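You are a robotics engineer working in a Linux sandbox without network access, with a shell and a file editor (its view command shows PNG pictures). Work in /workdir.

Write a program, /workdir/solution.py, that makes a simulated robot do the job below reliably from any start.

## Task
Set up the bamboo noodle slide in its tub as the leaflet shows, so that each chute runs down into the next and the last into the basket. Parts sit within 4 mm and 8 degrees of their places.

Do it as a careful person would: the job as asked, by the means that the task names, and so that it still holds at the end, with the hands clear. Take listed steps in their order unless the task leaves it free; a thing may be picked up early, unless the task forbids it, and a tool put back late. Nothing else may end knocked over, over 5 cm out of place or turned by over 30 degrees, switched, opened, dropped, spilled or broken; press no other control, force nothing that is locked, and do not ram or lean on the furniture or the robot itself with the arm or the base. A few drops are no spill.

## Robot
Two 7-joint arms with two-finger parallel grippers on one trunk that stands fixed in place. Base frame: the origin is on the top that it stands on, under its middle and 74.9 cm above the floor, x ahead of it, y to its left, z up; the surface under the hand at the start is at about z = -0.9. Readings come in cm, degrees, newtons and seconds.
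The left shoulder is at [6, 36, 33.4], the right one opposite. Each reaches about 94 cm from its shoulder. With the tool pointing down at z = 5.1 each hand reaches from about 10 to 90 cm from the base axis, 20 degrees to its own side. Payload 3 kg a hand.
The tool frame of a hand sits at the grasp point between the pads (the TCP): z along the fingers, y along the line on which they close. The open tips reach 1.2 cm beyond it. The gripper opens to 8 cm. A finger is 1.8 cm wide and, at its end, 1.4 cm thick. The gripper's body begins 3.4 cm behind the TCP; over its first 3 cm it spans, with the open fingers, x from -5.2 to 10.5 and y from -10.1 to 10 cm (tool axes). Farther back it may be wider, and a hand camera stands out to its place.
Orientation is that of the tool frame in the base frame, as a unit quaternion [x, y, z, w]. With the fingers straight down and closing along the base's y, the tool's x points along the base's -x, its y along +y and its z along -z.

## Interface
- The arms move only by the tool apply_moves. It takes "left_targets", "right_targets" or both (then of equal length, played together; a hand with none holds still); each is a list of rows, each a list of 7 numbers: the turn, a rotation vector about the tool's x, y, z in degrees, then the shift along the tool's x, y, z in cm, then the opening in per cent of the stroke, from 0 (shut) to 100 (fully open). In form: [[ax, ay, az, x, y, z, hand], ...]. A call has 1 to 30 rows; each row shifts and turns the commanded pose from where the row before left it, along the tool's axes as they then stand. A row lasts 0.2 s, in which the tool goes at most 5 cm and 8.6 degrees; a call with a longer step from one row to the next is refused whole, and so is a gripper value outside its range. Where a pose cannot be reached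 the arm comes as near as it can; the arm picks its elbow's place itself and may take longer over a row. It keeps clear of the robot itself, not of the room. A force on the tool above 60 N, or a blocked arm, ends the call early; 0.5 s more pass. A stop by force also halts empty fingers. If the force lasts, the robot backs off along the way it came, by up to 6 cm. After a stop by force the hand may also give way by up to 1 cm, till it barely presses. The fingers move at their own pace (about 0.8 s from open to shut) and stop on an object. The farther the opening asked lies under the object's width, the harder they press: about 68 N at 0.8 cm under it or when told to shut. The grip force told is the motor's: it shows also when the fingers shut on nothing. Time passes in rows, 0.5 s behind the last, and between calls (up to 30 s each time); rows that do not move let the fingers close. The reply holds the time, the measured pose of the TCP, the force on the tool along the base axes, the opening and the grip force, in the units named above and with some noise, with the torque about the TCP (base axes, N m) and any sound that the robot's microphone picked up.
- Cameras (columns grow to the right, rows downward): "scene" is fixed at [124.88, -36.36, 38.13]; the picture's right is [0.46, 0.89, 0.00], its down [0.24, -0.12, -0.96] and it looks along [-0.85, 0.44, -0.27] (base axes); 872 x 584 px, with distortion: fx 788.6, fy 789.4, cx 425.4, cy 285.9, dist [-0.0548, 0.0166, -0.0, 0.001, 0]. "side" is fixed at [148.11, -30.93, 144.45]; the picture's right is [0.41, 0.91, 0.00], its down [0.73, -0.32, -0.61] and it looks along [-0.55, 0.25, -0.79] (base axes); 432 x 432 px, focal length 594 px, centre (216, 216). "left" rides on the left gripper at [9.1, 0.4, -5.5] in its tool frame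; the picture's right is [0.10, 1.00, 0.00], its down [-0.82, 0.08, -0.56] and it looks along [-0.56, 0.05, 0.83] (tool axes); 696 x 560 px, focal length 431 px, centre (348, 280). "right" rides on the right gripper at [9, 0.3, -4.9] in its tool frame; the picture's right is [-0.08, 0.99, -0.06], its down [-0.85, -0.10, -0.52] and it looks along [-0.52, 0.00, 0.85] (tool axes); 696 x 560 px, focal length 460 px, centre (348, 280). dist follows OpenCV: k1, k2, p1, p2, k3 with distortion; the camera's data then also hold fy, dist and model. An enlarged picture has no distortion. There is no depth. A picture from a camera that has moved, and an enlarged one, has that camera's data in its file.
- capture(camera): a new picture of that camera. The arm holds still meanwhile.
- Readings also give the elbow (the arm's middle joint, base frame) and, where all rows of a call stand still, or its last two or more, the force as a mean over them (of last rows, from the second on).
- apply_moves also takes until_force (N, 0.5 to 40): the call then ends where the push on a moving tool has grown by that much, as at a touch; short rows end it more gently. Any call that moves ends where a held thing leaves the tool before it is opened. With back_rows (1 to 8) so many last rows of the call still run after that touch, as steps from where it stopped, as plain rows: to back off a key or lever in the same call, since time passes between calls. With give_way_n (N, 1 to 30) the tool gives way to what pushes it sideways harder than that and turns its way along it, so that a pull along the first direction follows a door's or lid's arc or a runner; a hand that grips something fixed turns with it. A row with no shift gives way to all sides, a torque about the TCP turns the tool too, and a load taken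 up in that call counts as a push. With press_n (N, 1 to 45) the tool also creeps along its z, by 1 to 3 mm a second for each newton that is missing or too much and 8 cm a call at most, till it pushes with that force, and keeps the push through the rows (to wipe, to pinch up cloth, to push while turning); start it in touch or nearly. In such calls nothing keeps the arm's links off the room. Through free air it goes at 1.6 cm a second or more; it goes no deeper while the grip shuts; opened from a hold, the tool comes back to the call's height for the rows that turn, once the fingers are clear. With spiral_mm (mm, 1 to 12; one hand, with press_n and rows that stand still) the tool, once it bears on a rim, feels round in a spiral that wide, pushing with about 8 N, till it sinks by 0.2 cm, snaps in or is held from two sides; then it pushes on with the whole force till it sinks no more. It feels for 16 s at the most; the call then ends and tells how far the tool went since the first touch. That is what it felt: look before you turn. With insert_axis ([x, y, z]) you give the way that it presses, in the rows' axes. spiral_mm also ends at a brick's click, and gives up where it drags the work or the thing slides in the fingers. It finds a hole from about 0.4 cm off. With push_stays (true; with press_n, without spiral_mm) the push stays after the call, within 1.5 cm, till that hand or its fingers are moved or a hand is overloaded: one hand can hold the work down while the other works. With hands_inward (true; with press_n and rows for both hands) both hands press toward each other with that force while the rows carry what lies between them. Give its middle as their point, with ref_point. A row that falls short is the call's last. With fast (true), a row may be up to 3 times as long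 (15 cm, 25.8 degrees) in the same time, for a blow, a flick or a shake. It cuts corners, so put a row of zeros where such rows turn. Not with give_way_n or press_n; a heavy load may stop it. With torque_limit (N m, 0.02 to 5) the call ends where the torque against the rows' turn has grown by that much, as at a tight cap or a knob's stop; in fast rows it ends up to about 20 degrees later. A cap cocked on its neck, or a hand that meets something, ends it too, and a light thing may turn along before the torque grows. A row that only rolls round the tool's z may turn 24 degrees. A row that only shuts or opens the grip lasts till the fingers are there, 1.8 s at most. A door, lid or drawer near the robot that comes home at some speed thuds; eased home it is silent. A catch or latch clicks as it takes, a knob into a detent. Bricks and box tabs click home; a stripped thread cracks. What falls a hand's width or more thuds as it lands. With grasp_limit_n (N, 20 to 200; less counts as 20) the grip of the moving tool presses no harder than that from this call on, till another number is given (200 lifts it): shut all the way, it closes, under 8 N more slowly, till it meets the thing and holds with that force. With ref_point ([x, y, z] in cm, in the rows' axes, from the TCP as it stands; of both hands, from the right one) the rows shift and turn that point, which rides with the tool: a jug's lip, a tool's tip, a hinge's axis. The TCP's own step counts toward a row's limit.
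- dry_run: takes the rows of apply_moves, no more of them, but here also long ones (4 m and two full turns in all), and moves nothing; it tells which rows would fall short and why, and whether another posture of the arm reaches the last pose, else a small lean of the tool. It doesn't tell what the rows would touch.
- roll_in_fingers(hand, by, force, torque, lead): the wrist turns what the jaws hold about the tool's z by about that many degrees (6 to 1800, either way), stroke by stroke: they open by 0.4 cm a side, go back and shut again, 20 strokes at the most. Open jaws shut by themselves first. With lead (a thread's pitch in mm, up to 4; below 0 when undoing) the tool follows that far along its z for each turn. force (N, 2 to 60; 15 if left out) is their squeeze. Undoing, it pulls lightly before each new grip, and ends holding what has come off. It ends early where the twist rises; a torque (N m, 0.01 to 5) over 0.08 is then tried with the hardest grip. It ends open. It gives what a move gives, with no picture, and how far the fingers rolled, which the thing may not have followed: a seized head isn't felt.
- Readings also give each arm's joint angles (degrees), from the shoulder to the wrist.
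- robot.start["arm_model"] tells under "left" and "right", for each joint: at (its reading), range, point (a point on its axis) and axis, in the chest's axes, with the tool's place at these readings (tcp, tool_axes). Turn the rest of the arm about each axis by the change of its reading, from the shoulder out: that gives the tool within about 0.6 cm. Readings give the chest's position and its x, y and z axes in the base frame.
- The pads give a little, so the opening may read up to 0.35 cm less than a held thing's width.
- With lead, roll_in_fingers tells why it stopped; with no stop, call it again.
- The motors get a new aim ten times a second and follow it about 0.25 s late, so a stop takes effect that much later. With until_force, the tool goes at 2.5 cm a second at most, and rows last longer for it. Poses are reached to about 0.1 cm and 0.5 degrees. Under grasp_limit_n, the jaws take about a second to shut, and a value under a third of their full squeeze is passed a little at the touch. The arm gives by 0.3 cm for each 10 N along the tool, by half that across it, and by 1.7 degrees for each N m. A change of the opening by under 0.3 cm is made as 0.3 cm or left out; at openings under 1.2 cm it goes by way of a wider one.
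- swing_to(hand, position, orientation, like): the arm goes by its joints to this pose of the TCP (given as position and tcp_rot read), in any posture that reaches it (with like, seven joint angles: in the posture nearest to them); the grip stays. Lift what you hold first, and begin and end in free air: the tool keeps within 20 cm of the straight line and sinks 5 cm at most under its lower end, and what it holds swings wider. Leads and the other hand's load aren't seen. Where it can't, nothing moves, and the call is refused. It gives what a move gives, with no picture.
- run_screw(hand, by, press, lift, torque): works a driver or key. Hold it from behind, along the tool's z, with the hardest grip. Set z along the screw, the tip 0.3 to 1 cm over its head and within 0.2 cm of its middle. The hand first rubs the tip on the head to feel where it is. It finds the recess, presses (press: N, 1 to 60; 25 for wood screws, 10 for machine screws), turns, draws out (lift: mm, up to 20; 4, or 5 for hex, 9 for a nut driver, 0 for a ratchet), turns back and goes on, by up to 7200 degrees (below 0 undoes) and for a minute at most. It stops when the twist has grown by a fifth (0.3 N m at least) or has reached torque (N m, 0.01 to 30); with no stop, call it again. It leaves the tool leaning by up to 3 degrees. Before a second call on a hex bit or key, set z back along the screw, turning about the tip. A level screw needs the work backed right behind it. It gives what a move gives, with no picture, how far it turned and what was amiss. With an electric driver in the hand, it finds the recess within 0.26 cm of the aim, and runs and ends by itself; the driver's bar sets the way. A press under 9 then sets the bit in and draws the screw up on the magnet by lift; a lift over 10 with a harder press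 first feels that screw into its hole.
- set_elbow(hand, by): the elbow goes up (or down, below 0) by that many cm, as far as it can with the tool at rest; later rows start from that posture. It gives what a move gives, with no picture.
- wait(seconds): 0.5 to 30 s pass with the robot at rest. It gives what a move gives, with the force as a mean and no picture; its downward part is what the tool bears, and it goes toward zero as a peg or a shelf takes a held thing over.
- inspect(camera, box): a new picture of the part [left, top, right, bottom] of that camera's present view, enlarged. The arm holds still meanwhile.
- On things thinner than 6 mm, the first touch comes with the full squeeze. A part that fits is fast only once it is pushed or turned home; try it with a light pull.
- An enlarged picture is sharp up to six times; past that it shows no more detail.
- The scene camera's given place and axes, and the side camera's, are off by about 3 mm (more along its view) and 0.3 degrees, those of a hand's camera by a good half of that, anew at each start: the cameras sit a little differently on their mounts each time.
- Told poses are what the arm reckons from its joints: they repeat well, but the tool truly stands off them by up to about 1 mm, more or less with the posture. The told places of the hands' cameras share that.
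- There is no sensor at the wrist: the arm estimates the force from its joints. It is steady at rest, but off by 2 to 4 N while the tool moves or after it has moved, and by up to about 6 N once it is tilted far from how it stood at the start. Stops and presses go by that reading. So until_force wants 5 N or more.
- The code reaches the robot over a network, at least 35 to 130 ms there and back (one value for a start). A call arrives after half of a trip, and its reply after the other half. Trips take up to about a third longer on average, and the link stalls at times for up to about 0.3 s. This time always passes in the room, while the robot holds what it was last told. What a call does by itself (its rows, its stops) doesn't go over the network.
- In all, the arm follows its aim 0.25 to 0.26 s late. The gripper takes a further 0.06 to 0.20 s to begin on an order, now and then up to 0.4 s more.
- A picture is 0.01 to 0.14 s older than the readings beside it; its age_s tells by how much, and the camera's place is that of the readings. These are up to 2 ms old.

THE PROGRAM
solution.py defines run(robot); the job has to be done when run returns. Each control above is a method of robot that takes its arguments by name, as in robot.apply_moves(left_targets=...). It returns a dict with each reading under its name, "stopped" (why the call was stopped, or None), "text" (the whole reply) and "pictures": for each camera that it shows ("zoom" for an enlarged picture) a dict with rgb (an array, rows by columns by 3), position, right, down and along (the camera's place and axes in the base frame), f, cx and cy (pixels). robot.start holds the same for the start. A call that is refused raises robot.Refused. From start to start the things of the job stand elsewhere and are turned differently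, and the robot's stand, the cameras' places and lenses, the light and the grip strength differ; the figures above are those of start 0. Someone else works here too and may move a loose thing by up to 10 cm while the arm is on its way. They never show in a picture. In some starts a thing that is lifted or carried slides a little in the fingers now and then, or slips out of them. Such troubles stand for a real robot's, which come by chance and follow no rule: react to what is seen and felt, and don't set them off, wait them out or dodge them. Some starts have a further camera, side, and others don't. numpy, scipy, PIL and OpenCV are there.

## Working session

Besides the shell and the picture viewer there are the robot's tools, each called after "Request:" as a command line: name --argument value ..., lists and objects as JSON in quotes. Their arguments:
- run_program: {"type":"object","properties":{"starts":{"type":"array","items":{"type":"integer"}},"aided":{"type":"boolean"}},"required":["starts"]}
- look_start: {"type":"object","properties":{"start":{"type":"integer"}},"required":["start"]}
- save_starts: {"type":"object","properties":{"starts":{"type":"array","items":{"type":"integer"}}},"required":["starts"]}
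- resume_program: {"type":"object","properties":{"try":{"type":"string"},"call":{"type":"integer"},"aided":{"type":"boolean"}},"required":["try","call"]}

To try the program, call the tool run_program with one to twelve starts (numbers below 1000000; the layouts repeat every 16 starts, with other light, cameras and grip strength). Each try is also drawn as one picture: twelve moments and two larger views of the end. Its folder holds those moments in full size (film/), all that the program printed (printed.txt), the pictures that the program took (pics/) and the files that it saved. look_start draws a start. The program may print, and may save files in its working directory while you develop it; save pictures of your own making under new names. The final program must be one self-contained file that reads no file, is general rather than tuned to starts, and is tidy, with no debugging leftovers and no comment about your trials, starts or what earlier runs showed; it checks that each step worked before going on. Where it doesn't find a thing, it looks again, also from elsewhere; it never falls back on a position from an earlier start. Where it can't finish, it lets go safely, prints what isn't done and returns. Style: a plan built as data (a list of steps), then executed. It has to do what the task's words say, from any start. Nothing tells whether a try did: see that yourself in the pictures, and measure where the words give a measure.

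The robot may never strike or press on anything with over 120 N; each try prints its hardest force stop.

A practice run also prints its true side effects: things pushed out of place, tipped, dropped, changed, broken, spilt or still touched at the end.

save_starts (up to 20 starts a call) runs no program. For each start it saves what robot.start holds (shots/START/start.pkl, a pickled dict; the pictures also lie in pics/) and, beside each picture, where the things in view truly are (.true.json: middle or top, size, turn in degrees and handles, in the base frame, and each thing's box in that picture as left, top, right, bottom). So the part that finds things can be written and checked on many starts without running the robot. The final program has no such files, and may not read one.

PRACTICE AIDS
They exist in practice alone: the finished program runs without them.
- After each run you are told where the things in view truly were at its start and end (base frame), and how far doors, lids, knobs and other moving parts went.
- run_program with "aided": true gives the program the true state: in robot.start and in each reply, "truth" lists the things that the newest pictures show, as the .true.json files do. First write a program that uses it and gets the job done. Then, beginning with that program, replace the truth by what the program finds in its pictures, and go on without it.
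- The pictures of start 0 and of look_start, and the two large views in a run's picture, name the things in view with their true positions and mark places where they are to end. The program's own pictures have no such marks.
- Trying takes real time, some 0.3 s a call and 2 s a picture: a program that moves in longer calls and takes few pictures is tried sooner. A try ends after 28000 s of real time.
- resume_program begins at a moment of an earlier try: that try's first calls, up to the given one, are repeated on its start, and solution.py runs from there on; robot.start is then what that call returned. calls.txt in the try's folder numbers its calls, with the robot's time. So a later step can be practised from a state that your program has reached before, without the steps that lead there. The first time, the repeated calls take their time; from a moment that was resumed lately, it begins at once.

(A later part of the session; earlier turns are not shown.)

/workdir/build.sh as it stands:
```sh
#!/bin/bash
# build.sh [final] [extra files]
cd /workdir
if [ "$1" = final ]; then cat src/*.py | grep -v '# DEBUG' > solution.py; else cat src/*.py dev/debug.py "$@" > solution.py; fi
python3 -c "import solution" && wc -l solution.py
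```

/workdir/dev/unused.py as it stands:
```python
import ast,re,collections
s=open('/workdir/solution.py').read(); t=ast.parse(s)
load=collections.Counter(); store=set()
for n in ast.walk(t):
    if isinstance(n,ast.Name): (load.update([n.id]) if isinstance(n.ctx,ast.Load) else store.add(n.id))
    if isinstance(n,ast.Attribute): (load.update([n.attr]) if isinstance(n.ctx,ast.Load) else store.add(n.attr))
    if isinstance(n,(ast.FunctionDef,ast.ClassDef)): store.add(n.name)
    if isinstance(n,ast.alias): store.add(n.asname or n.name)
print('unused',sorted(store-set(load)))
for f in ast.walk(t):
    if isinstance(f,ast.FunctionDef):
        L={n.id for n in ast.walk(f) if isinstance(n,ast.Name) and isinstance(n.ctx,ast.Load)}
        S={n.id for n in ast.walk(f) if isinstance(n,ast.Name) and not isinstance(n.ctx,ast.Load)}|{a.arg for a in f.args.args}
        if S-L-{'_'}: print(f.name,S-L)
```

```bash
cd /workdir && export OMP_NUM_THREADS=1 OPENBLAS_NUM_THREADS=1; (timeout 560 python3 dev/t_wall.py 032_start3204 022_start72 022_start73 022_start74 022_start75 > tmp/w1.txt 2>&1 &) ; timeout 560 python3 dev/t_wall.py 021_start68 022_start81 022_start86 022_start93 022_start94 028_start116 > tmp/w2.txt 2>&1; cat tmp/w1.txt tmp/w2.txt
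```

```text
3204 first 7 ['chu 0.73 0.16/-0', 'chu 0.71 0.11/-0', 'chu 0.71 0.16/-0'] 50s
3204 3 tilt 75 [55.99 46.66  1.91] 0.79 old 666/460 new 708/493
72 first 7 ['chu 0.70 0.12/0', 'chu 0.69 0.12/-0', 'chu 0.67 0.12/-0'] 51s
68 first 7 ['chu 0.76 0.03/-0', 'chu 0.69 0.07/-0', 'chu 0.69 0.09/-0'] 50s
68 2 tilt 56 [58.44 23.71  3.32] 0.73 old 907/712 new 1034/792
81 first 7 ['chu 0.75 0.10/0', 'chu 0.73 0.11/-0', 'chu 0.71 0.07/-0'] 50s
```

```bash
cd /workdir && pkill -f t_wall.py; ./build.sh final && awk 'length>120' solution.py && python3 dev/unused.py && wc -l solution.py && grep -c DEBUG solution.py; cp solution.py tmp/solution_final_c.py; cat dev/check_end.py; head -12 tmp/end027.txt
```

```text
1777 solution.py
unused ['_', '__init__', 'run']
__init__ {'layer'}
1777 solution.py
0
"""checks pasted end poses: start, tub(x y z yaw), basket, short, medium, tall, chutes low, middle, top"""
import sys,numpy as np
P=np.array([(-7.63,-6),(2.1,-7),(7.5,2.1),(-1.51,7.51)])
for l in open(sys.argv[1]):
    n,*v=map(float,l.split()); v=np.array(v).reshape(8,4); t=v[0]; a=np.radians(t[3])
    q=(v[1:,:2]-t[:2])@np.array([[np.cos(a),-np.sin(a)],[np.sin(a),np.cos(a)]])
    s=(v[7,2]-v[5,2])/11.6
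    e=np.linalg.norm(q-np.r_[P,P[1:]]*s,axis=1); z=(v[1:,2]-t[2])/s
    y=[(v[k,3]-t[3]+45)%90-45 for k in (2,3,4)]+[(v[k,3]-t[3]-d+180)%360-180 for k,d in ((5,180),(6,-90),(7,0))]
    print(int(n),'size %.2f'%s,'xy err',e.round(2),'z',z.round(1),'yaw',np.array(y).astype(int))
101 49.3 12.1 0.9 29 45.6 3.4 2.5 0 54.5 7.1 3.6 119 54.7 17.5 6.4 -150 44.4 17.8 9.3 118 54.5 7.2 8.3 -151 54.6 17.6 13.9 -61 44.3 17.8 19.6 29
102 49.6 13.6 0.8 91 55.8 6.0 2.4 0 56.6 15.9 3.5 -88 47.3 21.0 6.4 2 42.2 11.9 9.3 92 56.6 16.0 8.3 -88 47.2 21.0 14.1 2 42.2 11.8 19.9 92
103 50.8 14.0 1.1 74 54.5 4.6 2.8 0 58.4 14.0 3.9 163 50.9 22.1 7.0 -16 42.9 14.6 10.0 164 58.5 14.1 8.9 -106 50.8 22.1 14.9 -16 42.8 14.5 21.0 74
104 49.2 1.2 1.5 112 57.2 -3.3 3.1 0 54.7 5.5 4.1 112 44.7 7.0 6.9 112 43.2 -2.8 9.6 -69 54.6 5.6 8.7 -68 44.6 6.9 14.2 22 43.2 -3.0 19.7 112
105 49.2 -2.7 1.5 79 54.0 -11.8 3.3 0 57.1 -1.9 4.5 -100 48.6 5.7 7.6 -11 41.0 -2.7 10.7 170 57.1 -1.8 9.6 -101 48.5 5.7 15.8 -11 41.0 -2.8 22.1 79
106 49.1 -4.2 1.1 87 54.7 -12.1 2.8 0 56.2 -2.5 3.9 177 47.4 3.3 6.7 -3 41.6 -5.3 9.6 -5 56.2 -2.3 8.6 -93 47.3 3.3 14.3 -3 41.6 -5.5 20.1 87
107 49.5 8.1 1.5 91 55.4 1.0 3.0 0 56.1 10.2 4.1 1 47.4 15.1 6.8 1 42.5 6.5 9.6 91 56.1 10.3 8.6 -89 47.2 15.1 14.1 1 42.5 6.4 19.5 91
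108 44.9 18.0 0.9 99 52.2 11.3 2.6 0 51.6 21.2 3.7 -171 41.5 25.3 6.7 8 37.5 15.4 9.6 97 51.6 21.3 8.6 -81 41.4 25.3 14.5 9 37.5 15.2 20.5 99
109 43.0 15.4 0.8 108 51.2 9.9 2.5 0 49.1 19.6 3.6 -73 38.7 22.0 6.6 107 36.2 11.7 9.5 108 49.0 19.7 8.4 -72 38.6 22.0 14.3 18 36.2 11.6 20.2 108
110 50.3 1.4 1.5 83 55.5 -7.4 3.2 0 57.8 2.7 4.4 173 49.1 9.4 7.4 -96 42.3 0.8 10.4 173 57.8 2.8 9.3 -97 49.0 9.4 15.4 -7 42.2 0.7 21.5 83
111 51.0 8.3 1.3 78 55.3 -0.4 3.0 0 58.3 8.9 4.1 78 50.4 16.1 7.0 -101 43.3 8.3 9.9 169 58.3 9.0 8.9 -102 50.3 16.1 14.7 -11 43.3 8.2 20.5 78
```

Request:
run_program --starts '[3204,4800,4801,4802,4803,4805,4806,4807,4808,4809,4810,4811]'

```text
start 3204: the program ran to its end; ended at 614 s after 316 calls; force stops 0; side effects: none; picture: runs/034_start3204/film.png
truly, at the start (base frame, cm): noodle tub middle [50.4, 16.0, 0.9], turned 87.0 degrees; catch basket middle [61.2, -8.1, 2.1], turned 50.0 degrees; short bamboo post middle [50.5, -20.3, 3.1], turned 180.0 degrees; bamboo chute middle [60.2, 42.0, 2.9], turned 84.0 degrees; medium bamboo post middle [44.3, -12.6, 6.0], turned -39.0 degrees; bamboo chute middle [52.4, 43.9, 2.9], turned -102.0 degrees; tall bamboo post middle [42.7, -17.5, 8.8], turned -113.0 degrees; bamboo chute middle [35.3, 41.5, 2.2], turned -16.0 degrees; bamboo post board middle [51.7, -13.9, -0.3], turned 87.0 degrees; noodle slide leaflet middle [22.2, 8.1, 12.6], turned 96.0 degrees; chute board middle [52.3, 43.8, 0.1], turned 78.0 degrees
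truly, at the end (base frame, cm): noodle tub middle [50.4, 16.0, 0.9], turned 87.0 degrees; catch basket middle [55.8, 8.3, 2.5], turned 72.0 degrees; short bamboo post middle [57.3, 17.7, 3.6], turned 177.0 degrees; bamboo chute middle [57.3, 17.8, 8.2], turned -93.0 degrees; medium bamboo post middle [48.7, 23.4, 6.4], turned 178.0 degrees; bamboo chute middle [48.6, 23.4, 13.8], turned -3.0 degrees; tall bamboo post middle [43.0, 14.9, 9.2], turned -92.0 degrees; bamboo chute middle [43.0, 14.8, 19.4], turned 87.0 degrees
Next: basket into the ring.
Next: tall post onto its peg.
Next: medium post onto its peg.
Next: short post onto its peg.
Next: chute onto the short post, running into the basket.
Next: chute onto the medium post, running into the low chute.
Looking again: the short post is no longer where it was.
Next: chute onto the medium post, running into the low chute.
Next: chute onto the tall post, running into the middle chute.
The slide is set up.

start 4800: the program ran to its end; ended at 884 s after 455 calls; force stops 0; side effects: none; picture: runs/034_start4800/film.png
truly, at the start (base frame, cm): noodle tub middle [44.0, 12.1, 0.6], turned 108.0 degrees; catch basket middle [60.2, -10.0, 1.8], turned 65.0 degrees; short bamboo post middle [60.7, -23.4, 2.9], turned 82.0 degrees; bamboo chute middle [49.3, 42.2, 2.7], turned 134.0 degrees; medium bamboo post middle [44.4, -8.7, 5.8], turned -104.0 degrees; bamboo chute middle [44.3, 37.5, 2.7], turned -55.0 degrees; tall bamboo post middle [52.0, -17.7, 8.6], turned -9.0 degrees; bamboo chute middle [30.1, 37.9, 2.7], turned 171.0 degrees; bamboo post board middle [56.4, -13.9, -0.5], turned 111.0 degrees; chute board middle [43.5, 39.7, -0.2], turned 114.0 degrees; noodle slide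 leaflet middle [20.2, -0.5, 12.3], turned 112.0 degrees
truly, at the end (base frame, cm): noodle tub middle [44.0, 12.1, 0.6], turned 108.0 degrees; catch basket middle [51.9, 6.7, 2.3], turned -175.0 degrees; short bamboo post middle [49.9, 16.2, 3.4], turned -162.0 degrees; bamboo chute middle [39.8, 18.5, 13.7], turned 18.0 degrees; medium bamboo post middle [39.8, 18.5, 6.2], turned -72.0 degrees; bamboo chute middle [37.5, 8.3, 19.5], turned 108.0 degrees; tall bamboo post middle [37.4, 8.5, 9.1], turned 19.0 degrees; bamboo chute middle [49.9, 16.3, 8.0], turned -72.0 degrees
Next: basket into the ring.
Next: tall post onto its peg.
Next: medium post onto its peg.
Next: short post onto its peg.
Looking again: stopped in row 8 (right hand): the held thing left the tool; the commanded pose is now the measured one.
Next: short post onto its peg.
Looking again: stopped in row 3 (right hand): the held thing left the tool; the commanded pose is now the measured one.
Next: short post onto its peg.
Next: short post onto its peg.
Next: short post onto its peg.
Next: chute onto the short post, running into the basket.
Next: chute onto the medium post, running into the low chute.
Next: chute onto the tall post, running into the middle chute.
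The slide is set up.

start 4801: the program ran to its end; ended at 485 s after 261 calls; force stops 0; side effects: none; picture: runs/034_start4801/film.png
truly, at the start (base frame, cm): noodle tub middle [50.4, 5.3, 1.4], turned 72.0 degrees; catch basket middle [60.0, -26.8, 2.6], turned -63.0 degrees; short bamboo post middle [52.1, -30.8, 3.7], turned -127.0 degrees; bamboo chute middle [66.9, 31.5, 3.5], turned -123.0 degrees; medium bamboo post middle [45.7, -16.0, 6.5], turned 98.0 degrees; bamboo chute middle [60.4, 35.7, 3.5], turned -123.0 degrees; tall bamboo post middle [38.8, -25.1, 9.2], turned -90.0 degrees; bamboo chute middle [36.0, 32.6, 2.7], turned -4.0 degrees; bamboo post board middle [49.2, -23.3, 0.3], turned 69.0 degrees; chute board middle [60.3, 35.6, 0.7], turned 57.0 degrees
truly, at the end (base frame, cm): noodle tub middle [50.3, 5.3, 1.4], turned 72.0 degrees; catch basket middle [53.5, -3.4, 3.0], turned 54.0 degrees; short bamboo post middle [57.4, 5.1, 4.1], turned 72.0 degrees; bamboo chute middle [43.0, 6.1, 19.8], turned 72.0 degrees; medium bamboo post middle [50.7, 12.8, 6.9], turned -17.0 degrees; bamboo chute middle [50.6, 12.8, 14.2], turned -18.0 degrees; tall bamboo post middle [43.1, 6.2, 9.6], turned -106.0 degrees; bamboo chute middle [57.4, 5.2, 8.6], turned -108.0 degrees
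Next: basket into the ring.
Next: tall post onto its peg.
Next: medium post onto its peg.
Next: short post onto its peg.
Next: chute onto the short post, running into the basket.
Next: chute onto the medium post, running into the low chute.
Next: chute onto the tall post, running into the middle chute.
The slide is set up.

start 4802: the program ran to its end; ended at 774 s after 395 calls; force stops 0; side effects: none; picture: runs/034_start4802/film.png
truly, at the start (base frame, cm): noodle tub middle [50.1, 3.9, 1.4], turned 79.0 degrees; catch basket middle [53.6, -19.8, 2.8], turned 96.0 degrees; short bamboo post middle [44.8, -31.0, 3.9], turned 164.0 degrees; bamboo chute middle [66.0, 29.9, 3.6], turned -120.0 degrees; medium bamboo post middle [36.6, -23.9, 6.8], turned 64.0 degrees; bamboo chute middle [59.7, 36.9, 3.6], turned -123.0 degrees; tall bamboo post middle [38.4, -18.3, 9.7], turned -141.0 degrees; bamboo chute middle [38.0, 37.7, 2.8], turned 149.0 degrees; noodle slide leaflet middle [24.3, 7.6, 13.1], turned 81.0 degrees; bamboo post board middle [48.0, -22.6, 0.3], turned 78.0 degrees; chute board middle [59.6, 36.8, 0.7], turned 57.0 degrees
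truly, at the end (base frame, cm): noodle tub middle [50.1, 3.9, 1.4], turned 79.0 degrees; catch basket middle [54.6, -4.7, 3.1], turned 135.0 degrees; short bamboo post middle [57.4, 4.6, 4.2], turned 169.0 degrees; bamboo chute middle [57.5, 4.7, 9.0], turned -101.0 degrees; medium bamboo post middle [49.5, 11.7, 7.1], turned 79.0 degrees; bamboo chute middle [49.3, 11.7, 14.8], turned -11.0 degrees; tall bamboo post middle [42.4, 3.8, 10.0], turned -99.0 degrees; bamboo chute middle [42.4, 3.7, 20.6], turned 79.0 degrees
Next: basket into the ring.
Looking again: the basket is not where it should be.
Next: basket into the ring.
Next: basket into the ring.
Next: tall post onto its peg.
Next: medium post onto its peg.
Next: short post onto its peg.
Looking again: the chute is no longer where it was.
Next: short post onto its peg.
Next: chute onto the short post, running into the basket.
Next: chute onto the medium post, running into the low chute.
Next: chute onto the tall post, running into the middle chute.
The slide is set up.

start 4803: the program ran to its end; ended at 898 s after 456 calls; force stops 0; side effects: none; picture: runs/034_start4803/film.png
truly, at the start (base frame, cm): noodle tub middle [47.7, 17.2, 0.6], turned 99.0 degrees; catch basket middle [46.5, -17.1, 1.8], turned -120.0 degrees; short bamboo post middle [57.7, -20.5, 2.9], turned -145.0 degrees; bamboo chute middle [46.6, 51.2, 2.7], turned 120.0 degrees; medium bamboo post middle [39.2, -1.3, 5.8], turned 5.0 degrees; bamboo chute middle [38.5, 45.4, 2.7], turned -67.0 degrees; tall bamboo post middle [47.1, -3.7, 8.6], turned 63.0 degrees; bamboo chute middle [30.5, 39.7, 2.7], turned -75.0 degrees; bamboo post board middle [50.1, -11.4, -0.6], turned 81.0 degrees; chute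 board middle [38.5, 45.4, -0.2], turned 113.0 degrees
truly, at the end (base frame, cm): noodle tub middle [47.7, 17.1, 0.6], turned 99.0 degrees; catch basket middle [54.7, 10.6, 2.2], turned 108.0 degrees; short bamboo post middle [54.2, 20.2, 3.3], turned -171.0 degrees; bamboo chute middle [54.1, 20.3, 8.0], turned -81.0 degrees; medium bamboo post middle [44.5, 24.0, 6.2], turned -81.0 degrees; bamboo chute middle [40.7, 14.4, 19.4], turned 99.0 degrees; tall bamboo post middle [40.7, 14.5, 9.0], turned 99.0 degrees; bamboo chute middle [44.4, 24.0, 13.7], turned 9.0 degrees; chute board middle [38.5, 45.4, -0.2], turned 113.0 degrees
Next: basket into the ring.
Next: tall post onto its peg.
Next: medium post onto its peg.
Next: short post onto its peg.
Looking again: stopped in row 5 (right hand): the held thing left the tool; the commanded pose is now the measured one.
Next: short post onto its peg.
Looking again: the short post is not where it should be.
Next: short post onto its peg.
Looking again: stopped in row 7 (left hand): the held thing left the tool; the commanded pose is now the measured one.
Next: short post onto its peg.
Next: chute onto the short post, running into the basket.
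Next: chute onto the medium post, running into the low chute.
Next: chute onto the tall post, running into the middle chute.
The slide is set up.

start 4805: the program ran to its end; ended at 592 s after 318 calls; force stops 0; side effects: none; picture: runs/034_start4805/film.png
truly, at the start (base frame, cm): noodle tub middle [49.3, 12.1, 0.9], turned 29.0 degrees; catch basket middle [61.6, -14.2, 2.1], turned 157.0 degrees; short bamboo post middle [41.2, -24.7, 3.2], turned 100.0 degrees; bamboo chute middle [52.6, 42.7, 2.9], turned -79.0 degrees; medium bamboo post middle [50.0, -10.1, 6.0], turned 60.0 degrees; bamboo chute middle [44.6, 39.0, 2.9], turned 97.0 degrees; tall bamboo post middle [44.1, -7.9, 8.9], turned 107.0 degrees; bamboo chute middle [34.3, 39.4, 2.9], turned -66.0 degrees; bamboo post board middle [52.9, -17.0, -0.3], turned 85.0 degrees; chute board middle [44.5, 41.1, 0.1], turned 101.0 degrees
truly, at the end (base frame, cm): noodle tub middle [49.3, 12.1, 0.9], turned 29.0 degrees; catch basket middle [45.6, 3.3, 2.5], turned -143.0 degrees; short bamboo post middle [54.4, 7.1, 3.6], turned 29.0 degrees; bamboo chute middle [54.5, 7.2, 8.3], turned -151.0 degrees; medium bamboo post middle [54.7, 17.5, 6.4], turned -152.0 degrees; bamboo chute middle [44.3, 17.7, 19.6], turned 29.0 degrees; tall bamboo post middle [44.4, 17.8, 9.3], turned 120.0 degrees; bamboo chute middle [54.6, 17.6, 13.9], turned -61.0 degrees
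Next: basket into the ring.
Next: tall post onto its peg.
Next: medium post onto its peg.
Next: short post onto its peg.
Next: chute onto the short post, running into the basket.
Next: chute onto the medium post, running into the low chute.
Looking again: the chute is not where it should be.
Next: chute onto the medium post, running into the low chute.
Next: chute onto the tall post, running into the middle chute.
The slide is set up.

start 4806: the program ran to its end; ended at 515 s after 283 calls; force stops 0; side effects: none; picture: runs/034_start4806/film.png
truly, at the start (base frame, cm): noodle tub middle [49.6, 13.6, 0.8], turned 92.0 degrees; catch basket middle [65.0, -14.8, 2.0], turned 35.0 degrees; short bamboo post middle [45.5, -28.3, 3.1], turned -123.0 degrees; bamboo chute middle [60.4, 41.9, 2.8], turned 92.0 degrees; medium bamboo post middle [44.0, -12.7, 6.0], turned 141.0 degrees; bamboo chute middle [49.4, 41.8, 2.8], turned -93.0 degrees; tall bamboo post middle [50.6, -10.5, 8.9], turned 78.0 degrees; bamboo chute middle [22.7, 39.2, 2.1], turned 156.0 degrees; bamboo post board middle [55.2, -17.8, -0.4], turned 102.0 degrees; chute board middle [51.8, 42.4, -0.1], turned 88.0 degrees; noodle slide leaflet middle [19.4, 5.6, 12.4], turned 101.0 degrees
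truly, at the end (base frame, cm): noodle tub middle [49.6, 13.6, 0.8], turned 92.0 degrees; catch basket middle [55.7, 6.1, 2.4], turned 178.0 degrees; short bamboo post middle [56.5, 15.9, 3.5], turned -88.0 degrees; bamboo chute middle [56.6, 16.0, 8.3], turned -89.0 degrees; medium bamboo post middle [47.3, 21.0, 6.4], turned 2.0 degrees; bamboo chute middle [47.2, 21.0, 14.1], turned 2.0 degrees; tall bamboo post middle [42.2, 11.9, 9.3], turned 92.0 degrees; bamboo chute middle [42.2, 11.8, 19.9], turned 91.0 degrees
Next: basket into the ring.
Next: tall post onto its peg.
Next: medium post onto its peg.
Next: short post onto its peg.
Next: chute onto the short post, running into the basket.
Next: chute onto the medium post, running into the low chute.
Next: chute onto the medium post, running into the low chute.
Next: chute onto the tall post, running into the middle chute.
The slide is set up.

start 4807: the program ran to its end; ended at 473 s after 267 calls; force stops 0; side effects: none; picture: runs/034_start4807/film.png
truly, at the start (base frame, cm): noodle tub middle [50.8, 14.0, 1.1], turned 74.0 degrees; catch basket middle [57.6, -9.4, 2.3], turned 85.0 degrees; short bamboo post middle [49.5, -24.1, 3.5], turned -165.0 degrees; bamboo chute middle [64.7, 36.8, 3.2], turned -62.0 degrees; medium bamboo post middle [41.2, -18.4, 6.5], turned 115.0 degrees; bamboo chute middle [52.2, 41.3, 3.2], turned -100.0 degrees; tall bamboo post middle [45.2, -6.0, 9.5], turned -157.0 degrees; bamboo chute middle [40.4, 43.2, 2.4], turned 85.0 degrees; chute board middle [54.5, 41.1, 0.2], turned 67.0 degrees; bamboo post board middle [53.3, -16.2, -0.2], turned 91.0 degrees; noodle slide leaflet middle [20.2, 8.3, 12.7], turned 87.0 degrees
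truly, at the end (base frame, cm): noodle tub middle [50.9, 14.0, 1.1], turned 74.0 degrees; catch basket middle [54.7, 4.7, 2.8], turned -35.0 degrees; short bamboo post middle [58.5, 14.0, 3.9], turned -106.0 degrees; bamboo chute middle [58.5, 14.1, 8.9], turned -105.0 degrees; medium bamboo post middle [50.9, 22.0, 7.0], turned -15.0 degrees; bamboo chute middle [50.8, 22.1, 14.9], turned -16.0 degrees; tall bamboo post middle [42.9, 14.6, 10.0], turned 164.0 degrees; bamboo chute middle [42.9, 14.5, 21.0], turned 74.0 degrees
Next: basket into the ring.
Next: tall post onto its peg.
Next: medium post onto its peg.
Next: short post onto its peg.
Next: chute onto the short post, running into the basket.
Next: chute onto the medium post, running into the low chute.
Next: chute onto the tall post, running into the middle chute.
The slide is set up.

start 4808: the program ran to its end; ended at 485 s after 271 calls; force stops 0; side effects: none; picture: runs/034_start4808/film.png
truly, at the start (base frame, cm): noodle tub middle [49.2, 1.2, 1.5], turned 112.0 degrees; catch basket middle [65.9, -23.0, 2.7], turned 23.0 degrees; short bamboo post middle [49.8, -39.5, 3.7], turned 8.0 degrees; bamboo chute middle [54.9, 34.2, 3.5], turned 123.0 degrees; medium bamboo post middle [50.4, -22.6, 6.5], turned 84.0 degrees; bamboo chute middle [45.3, 29.2, 3.5], turned 124.0 degrees; tall bamboo post middle [42.7, -26.5, 9.2], turned -61.0 degrees; bamboo chute middle [34.0, 27.4, 3.5], turned -158.0 degrees; bamboo post board middle [57.3, -27.6, 0.4], turned 121.0 degrees; chute board middle [47.6, 29.8, 0.8], turned 122.0 degrees; noodle slide leaflet middle [22.3, -0.7, 13.3], turned 95.0 degrees
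truly, at the end (base frame, cm): noodle tub middle [49.2, 1.2, 1.5], turned 112.0 degrees; catch basket middle [57.3, -3.3, 3.1], turned 84.0 degrees; short bamboo post middle [54.7, 5.5, 4.1], turned 112.0 degrees; bamboo chute middle [44.7, 7.0, 14.2], turned 22.0 degrees; medium bamboo post middle [44.7, 7.0, 6.9], turned 112.0 degrees; bamboo chute middle [43.2, -2.9, 19.7], turned 112.0 degrees; tall bamboo post middle [43.2, -2.8, 9.6], turned -66.0 degrees; bamboo chute middle [54.6, 5.6, 8.7], turned -68.0 degrees
Next: basket into the ring.
Next: tall post onto its peg.
Next: medium post onto its peg.
Next: short post onto its peg.
Next: chute onto the short post, running into the basket.
Next: chute onto the medium post, running into the low chute.
Next: chute onto the tall post, running into the middle chute.
The slide is set up.

start 4809: the program ran to its end; ended at 1490 s after 627 calls; force stops 0; side effects: slide short post on the floor; picture: runs/034_start4809/film.png
truly, at the start (base frame, cm): noodle tub middle [49.2, -2.7, 1.5], turned 79.0 degrees; catch basket middle [54.2, -27.4, 2.7], turned -115.0 degrees; short bamboo post middle [41.6, -39.4, 3.9], turned -166.0 degrees; bamboo chute middle [66.7, 28.8, 3.7], turned 82.0 degrees; medium bamboo post middle [38.8, -19.2, 7.1], turned 135.0 degrees; bamboo chute middle [56.5, 24.3, 3.7], turned 90.0 degrees; tall bamboo post middle [35.6, -31.4, 10.2], turned -139.0 degrees; bamboo chute middle [46.8, 29.7, 3.7], turned -138.0 degrees; bamboo post board middle [46.5, -30.9, 0.2], turned 78.0 degrees; noodle slide leaflet middle [20.4, -4.5, 13.0], turned 74.0 degrees; chute board middle [56.5, 24.5, 0.5], turned 79.0 degrees
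truly, at the end (base frame, cm): noodle tub middle [49.2, -2.7, 1.5], turned 79.0 degrees; catch basket middle [54.0, -11.9, 3.3], turned 5.0 degrees; short bamboo post middle [94.4, -12.1, -72.3], turned 137.0 degrees; bamboo chute middle [66.7, 28.8, 3.7], turned 82.0 degrees; medium bamboo post middle [48.6, 5.7, 7.6], turned -12.0 degrees; bamboo chute middle [56.5, 24.3, 3.7], turned 90.0 degrees; tall bamboo post middle [41.0, -2.7, 10.7], turned 169.0 degrees; bamboo chute middle [46.8, 29.7, 3.7], turned -138.0 degrees
Next: basket into the ring.
Looking again: stopped in row 13 (right hand): the held thing left the tool; the commanded pose is now the measured one.
Next: basket into the ring.
Next: tall post onto its peg.
Next: medium post onto its peg.
Next: short post onto its peg.
Looking again: stopped in row 15 (right hand): the held thing left the tool; the commanded pose is now the measured one.
Next: short post onto its peg.
Looking again: its part is out of sight or out of reach.
Next: short post onto its peg.
Looking again: its part is out of sight or out of reach.
Next: short post onto its peg.
Looking again: its part is out of sight or out of reach.
Next: short post onto its peg.
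Looking again: its part is out of sight or out of reach.
Next: short post onto its peg.
Not done: short post onto its peg; chute onto the short post, running into the basket; chute onto the medium post, running into the low chute; chute onto the tall post, running into the middle chute

start 4810: the program ran to its end; ended at 483 s after 274 calls; force stops 0; side effects: none; picture: runs/034_start4810/film.png
truly, at the start (base frame, cm): noodle tub middle [49.1, -4.2, 1.1], turned 87.0 degrees; catch basket middle [55.8, -26.7, 2.4], turned 95.0 degrees; short bamboo post middle [45.7, -39.6, 3.5], turned 167.0 degrees; bamboo chute middle [64.4, 28.7, 3.3], turned 83.0 degrees; medium bamboo post middle [45.9, -31.9, 6.4], turned -156.0 degrees; bamboo chute middle [57.3, 22.8, 3.3], turned 93.0 degrees; tall bamboo post middle [34.3, -29.6, 9.3], turned 10.0 degrees; bamboo chute middle [46.0, 27.1, 3.3], turned 86.0 degrees; chute board middle [57.3, 22.9, 0.4], turned 93.0 degrees; bamboo post board middle [46.4, -32.4, 0.0], turned 88.0 degrees; noodle slide leaflet middle [23.3, 6.2, 12.8], turned 80.0 degrees
truly, at the end (base frame, cm): noodle tub middle [49.1, -4.2, 1.1], turned 87.0 degrees; catch basket middle [54.6, -12.1, 2.8], turned -165.0 degrees; short bamboo post middle [56.2, -2.5, 3.9], turned 177.0 degrees; bamboo chute middle [47.3, 3.3, 14.3], turned -3.0 degrees; medium bamboo post middle [47.4, 3.3, 6.7], turned 176.0 degrees; bamboo chute middle [41.6, -5.5, 20.1], turned 87.0 degrees; tall bamboo post middle [41.6, -5.3, 9.6], turned -3.0 degrees; bamboo chute middle [56.2, -2.4, 8.6], turned -93.0 degrees
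Next: basket into the ring.
Next: tall post onto its peg.
Next: medium post onto its peg.
Next: short post onto its peg.
Next: chute onto the short post, running into the basket.
Next: chute onto the medium post, running into the low chute.
Next: chute onto the tall post, running into the middle chute.
The slide is set up.

start 4811: the program ran to its end; ended at 613 s after 322 calls; force stops 0; side effects: none; picture: runs/034_start4811/film.png
truly, at the start (base frame, cm): noodle tub middle [49.5, 8.1, 1.5], turned 91.0 degrees; catch basket middle [59.8, -27.2, 2.7], turned 55.0 degrees; short bamboo post middle [42.7, -28.4, 3.8], turned -129.0 degrees; bamboo chute middle [62.3, 40.1, 3.5], turned -88.0 degrees; medium bamboo post middle [42.5, -13.7, 6.5], turned 149.0 degrees; bamboo chute middle [55.8, 36.2, 3.5], turned 85.0 degrees; tall bamboo post middle [47.7, -23.9, 9.3], turned -39.0 degrees; bamboo chute middle [47.9, 37.0, 3.5], turned 85.0 degrees; bamboo post board middle [51.8, -21.2, 0.4], turned 82.0 degrees; noodle slide leaflet middle [23.4, 7.3, 13.2], turned 83.0 degrees; chute board middle [55.8, 36.3, 0.7], turned 85.0 degrees
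truly, at the end (base frame, cm): noodle tub middle [49.5, 8.1, 1.5], turned 91.0 degrees; catch basket middle [55.4, 1.1, 3.0], turned -47.0 degrees; short bamboo post middle [56.1, 10.2, 4.1], turned 1.0 degrees; bamboo chute middle [42.5, 6.4, 19.5], turned 91.0 degrees; medium bamboo post middle [47.4, 15.1, 6.8], turned -89.0 degrees; bamboo chute middle [47.3, 15.0, 14.1], turned 1.0 degrees; tall bamboo post middle [42.5, 6.5, 9.6], turned 1.0 degrees; bamboo chute middle [56.1, 10.3, 8.6], turned -89.0 degrees
Next: basket into the ring.
Next: tall post onto its peg.
Next: medium post onto its peg.
Looking again: stopped in row 9 (left hand): the held thing left the tool; the commanded pose is now the measured one.
Next: medium post onto its peg.
Next: short post onto its peg.
Next: chute onto the short post, running into the basket.
Next: chute onto the medium post, running into the low chute.
Next: chute onto the tall post, running into the middle chute.
The slide is set up.
```

View /workdir/runs/034_start4809/film.png

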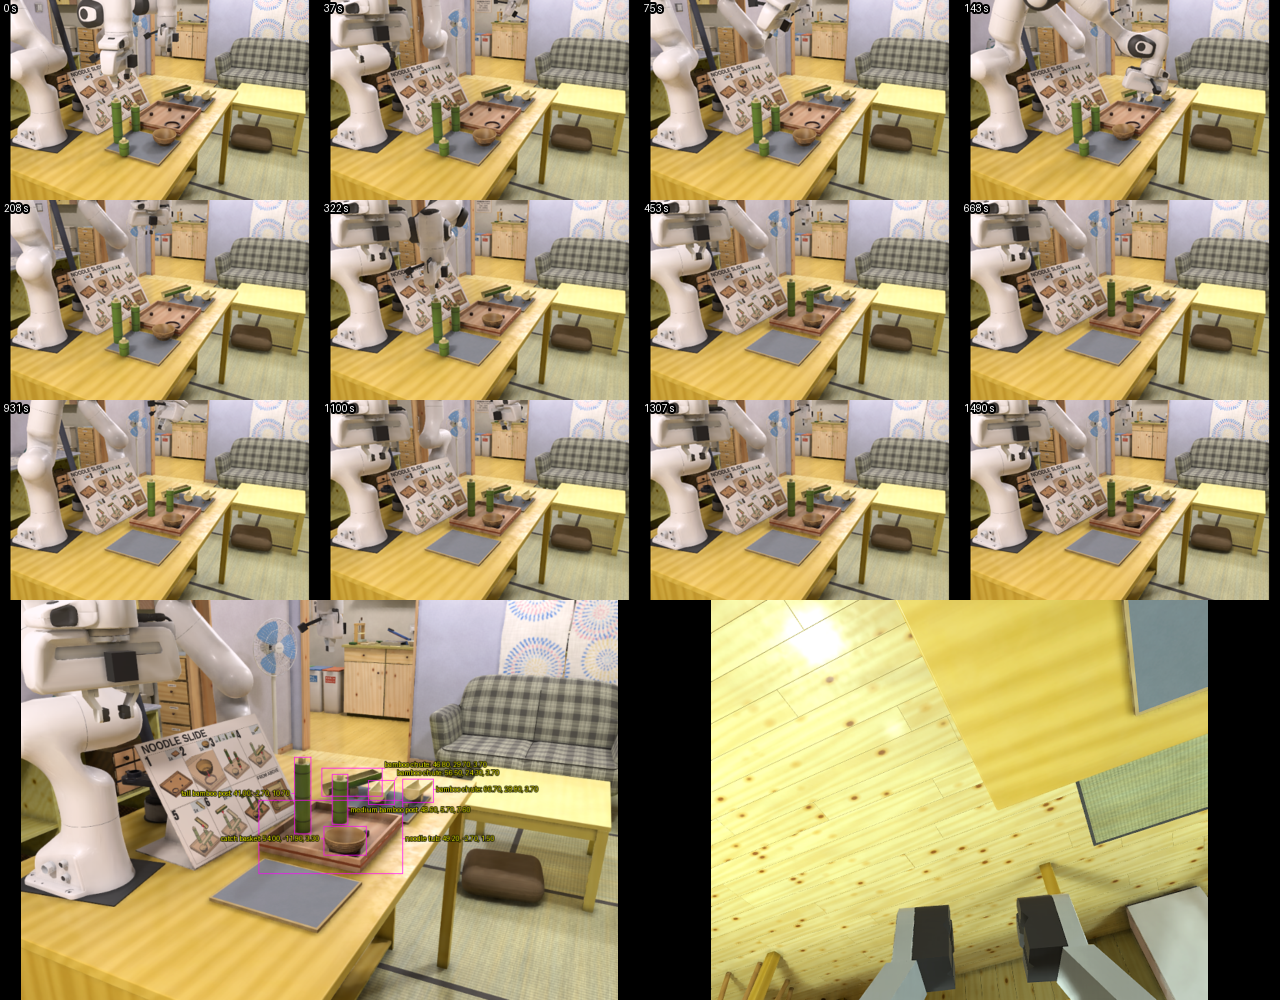

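```bash
cd /workdir && grep -n "left the tool" runs/034_start4809/calls.txt | cut -c1-300; sed -n 165,200p runs/034_start4809/calls.txt | cut -c1-220; ls runs/034_start4809/pics | grep png | tr '\n' ' ' | cut -c1-2500
```

```text
165 347.3 s inspect
166 350.1 s apply_moves
167 352.3 s apply_moves
168 352.3 s capture
169 352.4 s inspect
170 354.2 s dry_run
171 360.8 s apply_moves
172 361.8 s dry_run
173 368.3 s apply_moves
174 371.1 s apply_moves
175 371.1 s capture
176 371.2 s inspect
177 371.9 s inspect
178 374.1 s apply_moves
179 377.6 s apply_moves
180 377.7 s capture
181 377.8 s inspect
182 379.6 s apply_moves
183 381.2 s apply_moves
184 382.7 s dry_run
185 389.2 s apply_moves
186 393.8 s apply_moves
187 393.9 s capture
188 393.9 s inspect
189 396.5 s apply_moves
190 397.5 s apply_moves
191 398.4 s apply_moves
192 401.0 s apply_moves
193 401.1 s capture
194 401.1 s inspect
195 403.8 s apply_moves
196 406.2 s apply_moves
197 406.2 s capture
198 406.3 s inspect
199 408.2 s dry_run
200 414.7 s apply_moves
000_left.png 000_right.png 000_scene.png 000_side.png 012_left.png 016_left.png 019_left.png 023_left.png 027_left.png 031_left.png 039_right.png 043_right.png 046_right.png 050_right.png 054_right.png 058_right.png 063_zoom.png 067_right.png 068_zoom.png 069_zoom.png 074_right.png 075_zoom.png 090_left.png 094_left.png 097_left.png 100_left.png 104_left.png 107_left.png 116_right.png 119_right.png 122_right.png 126_right.png 129_right.png 133_right.png 137_zoom.png 141_right.png 142_zoom.png 143_zoom.png 147_right.png 148_zoom.png 154_right.png 155_zoom.png 161_right.png 162_zoom.png 165_right.png 166_zoom.png 174_left.png 175_zoom.png 176_zoom.png 183_left.png 184_zoom.png 191_left.png 192_zoom.png 195_left.png 196_zoom.png 199_left.png 200_zoom.png 207_left.png 208_zoom.png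 209_zoom.png 212_left.png 213_zoom.png 220_left.png 221_zoom.png 226_left.png 227_zoom.png 231_left.png 232_zoom.png 240_right.png 241_zoom.png 242_zoom.png 248_right.png 249_zoom.png 261_left.png 264_left.png 267_left.png 270_left.png 274_left.png 277_left.png 284_right.png 288_right.png 291_right.png 294_right.png 297_right.png 300_right.png 304_zoom.png 308_left.png 311_left.png 314_left.png 317_left.png 322_left.png 327_right.png 330_right.png 333_right.png 336_right.png 341_right.png 344_zoom.png 348_left.png 351_left.png 354_left.png 357_left.png 360_left.png 363_left.png 371_right.png 374_right.png 377_right.png 380_right.png 383_right.png 386_right.png 391_zoom.png 394_left.png 398_left.png 401_left.png 404_left.png 408_left.png 413_right.png 416_right.png 420_right.png 423_right.png 427_right.png 430_zoom.png 434_left.png 437_left.png 440_left.png 443_left.png 446_left.png 449_left.png 456_right.png 460_right.png 463_right.png 466_right.png 469_right.png 472_right.png 476_zoom.png 480_left.png 483_left.png 486_left.png 489_left.png 493_left.png 498_right.png 501_right.png 505_right.png 508_right.png 512_right.png 515_zoom.png 519_left.png 522_left.png 525_left.png 528_left.png 531_left.png 534_left.png 541_right.png 544_right.png 547_right.png 550_right.png 553_right.png 557_right.png 561_zoom.png 564_left.png 567_left.png 570_left.png 573_left.png 578_left.png 583_right.png 586_right.png 589_right.png 592_right.png 596_right.png 599_zoom.png 603_left.png 606_left.png 609_left.png 612_left.png 615_left.png 618_left.png 625_right.png 628_right.png 631_right.png 634_right.png 637_right.png 641_right.png 645_zoom.png 648_left.png 651_left.png 654_left.png 657_left.png 661_left.
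```

Request:
save_starts --starts '[4809,100,4802,4803,4805,4800]'

```text
shots/4809: start.pkl, pics/000_scene.true.json, pics/000_right.true.json, pics/000_left.true.json, pics/000_side.true.json
shots/100: start.pkl, pics/000_scene.true.json, pics/000_right.true.json, pics/000_left.true.json, pics/000_side.true.json
shots/4802: start.pkl, pics/000_scene.true.json, pics/000_right.true.json, pics/000_left.true.json, pics/000_side.true.json
shots/4803: start.pkl, pics/000_scene.true.json, pics/000_right.true.json, pics/000_left.true.json, pics/000_side.true.json
shots/4805: start.pkl, pics/000_scene.true.json, pics/000_right.true.json, pics/000_left.true.json, pics/000_side.true.json
shots/4800: start.pkl, pics/000_scene.true.json, pics/000_right.true.json, pics/000_left.true.json, pics/000_side.true.json
```

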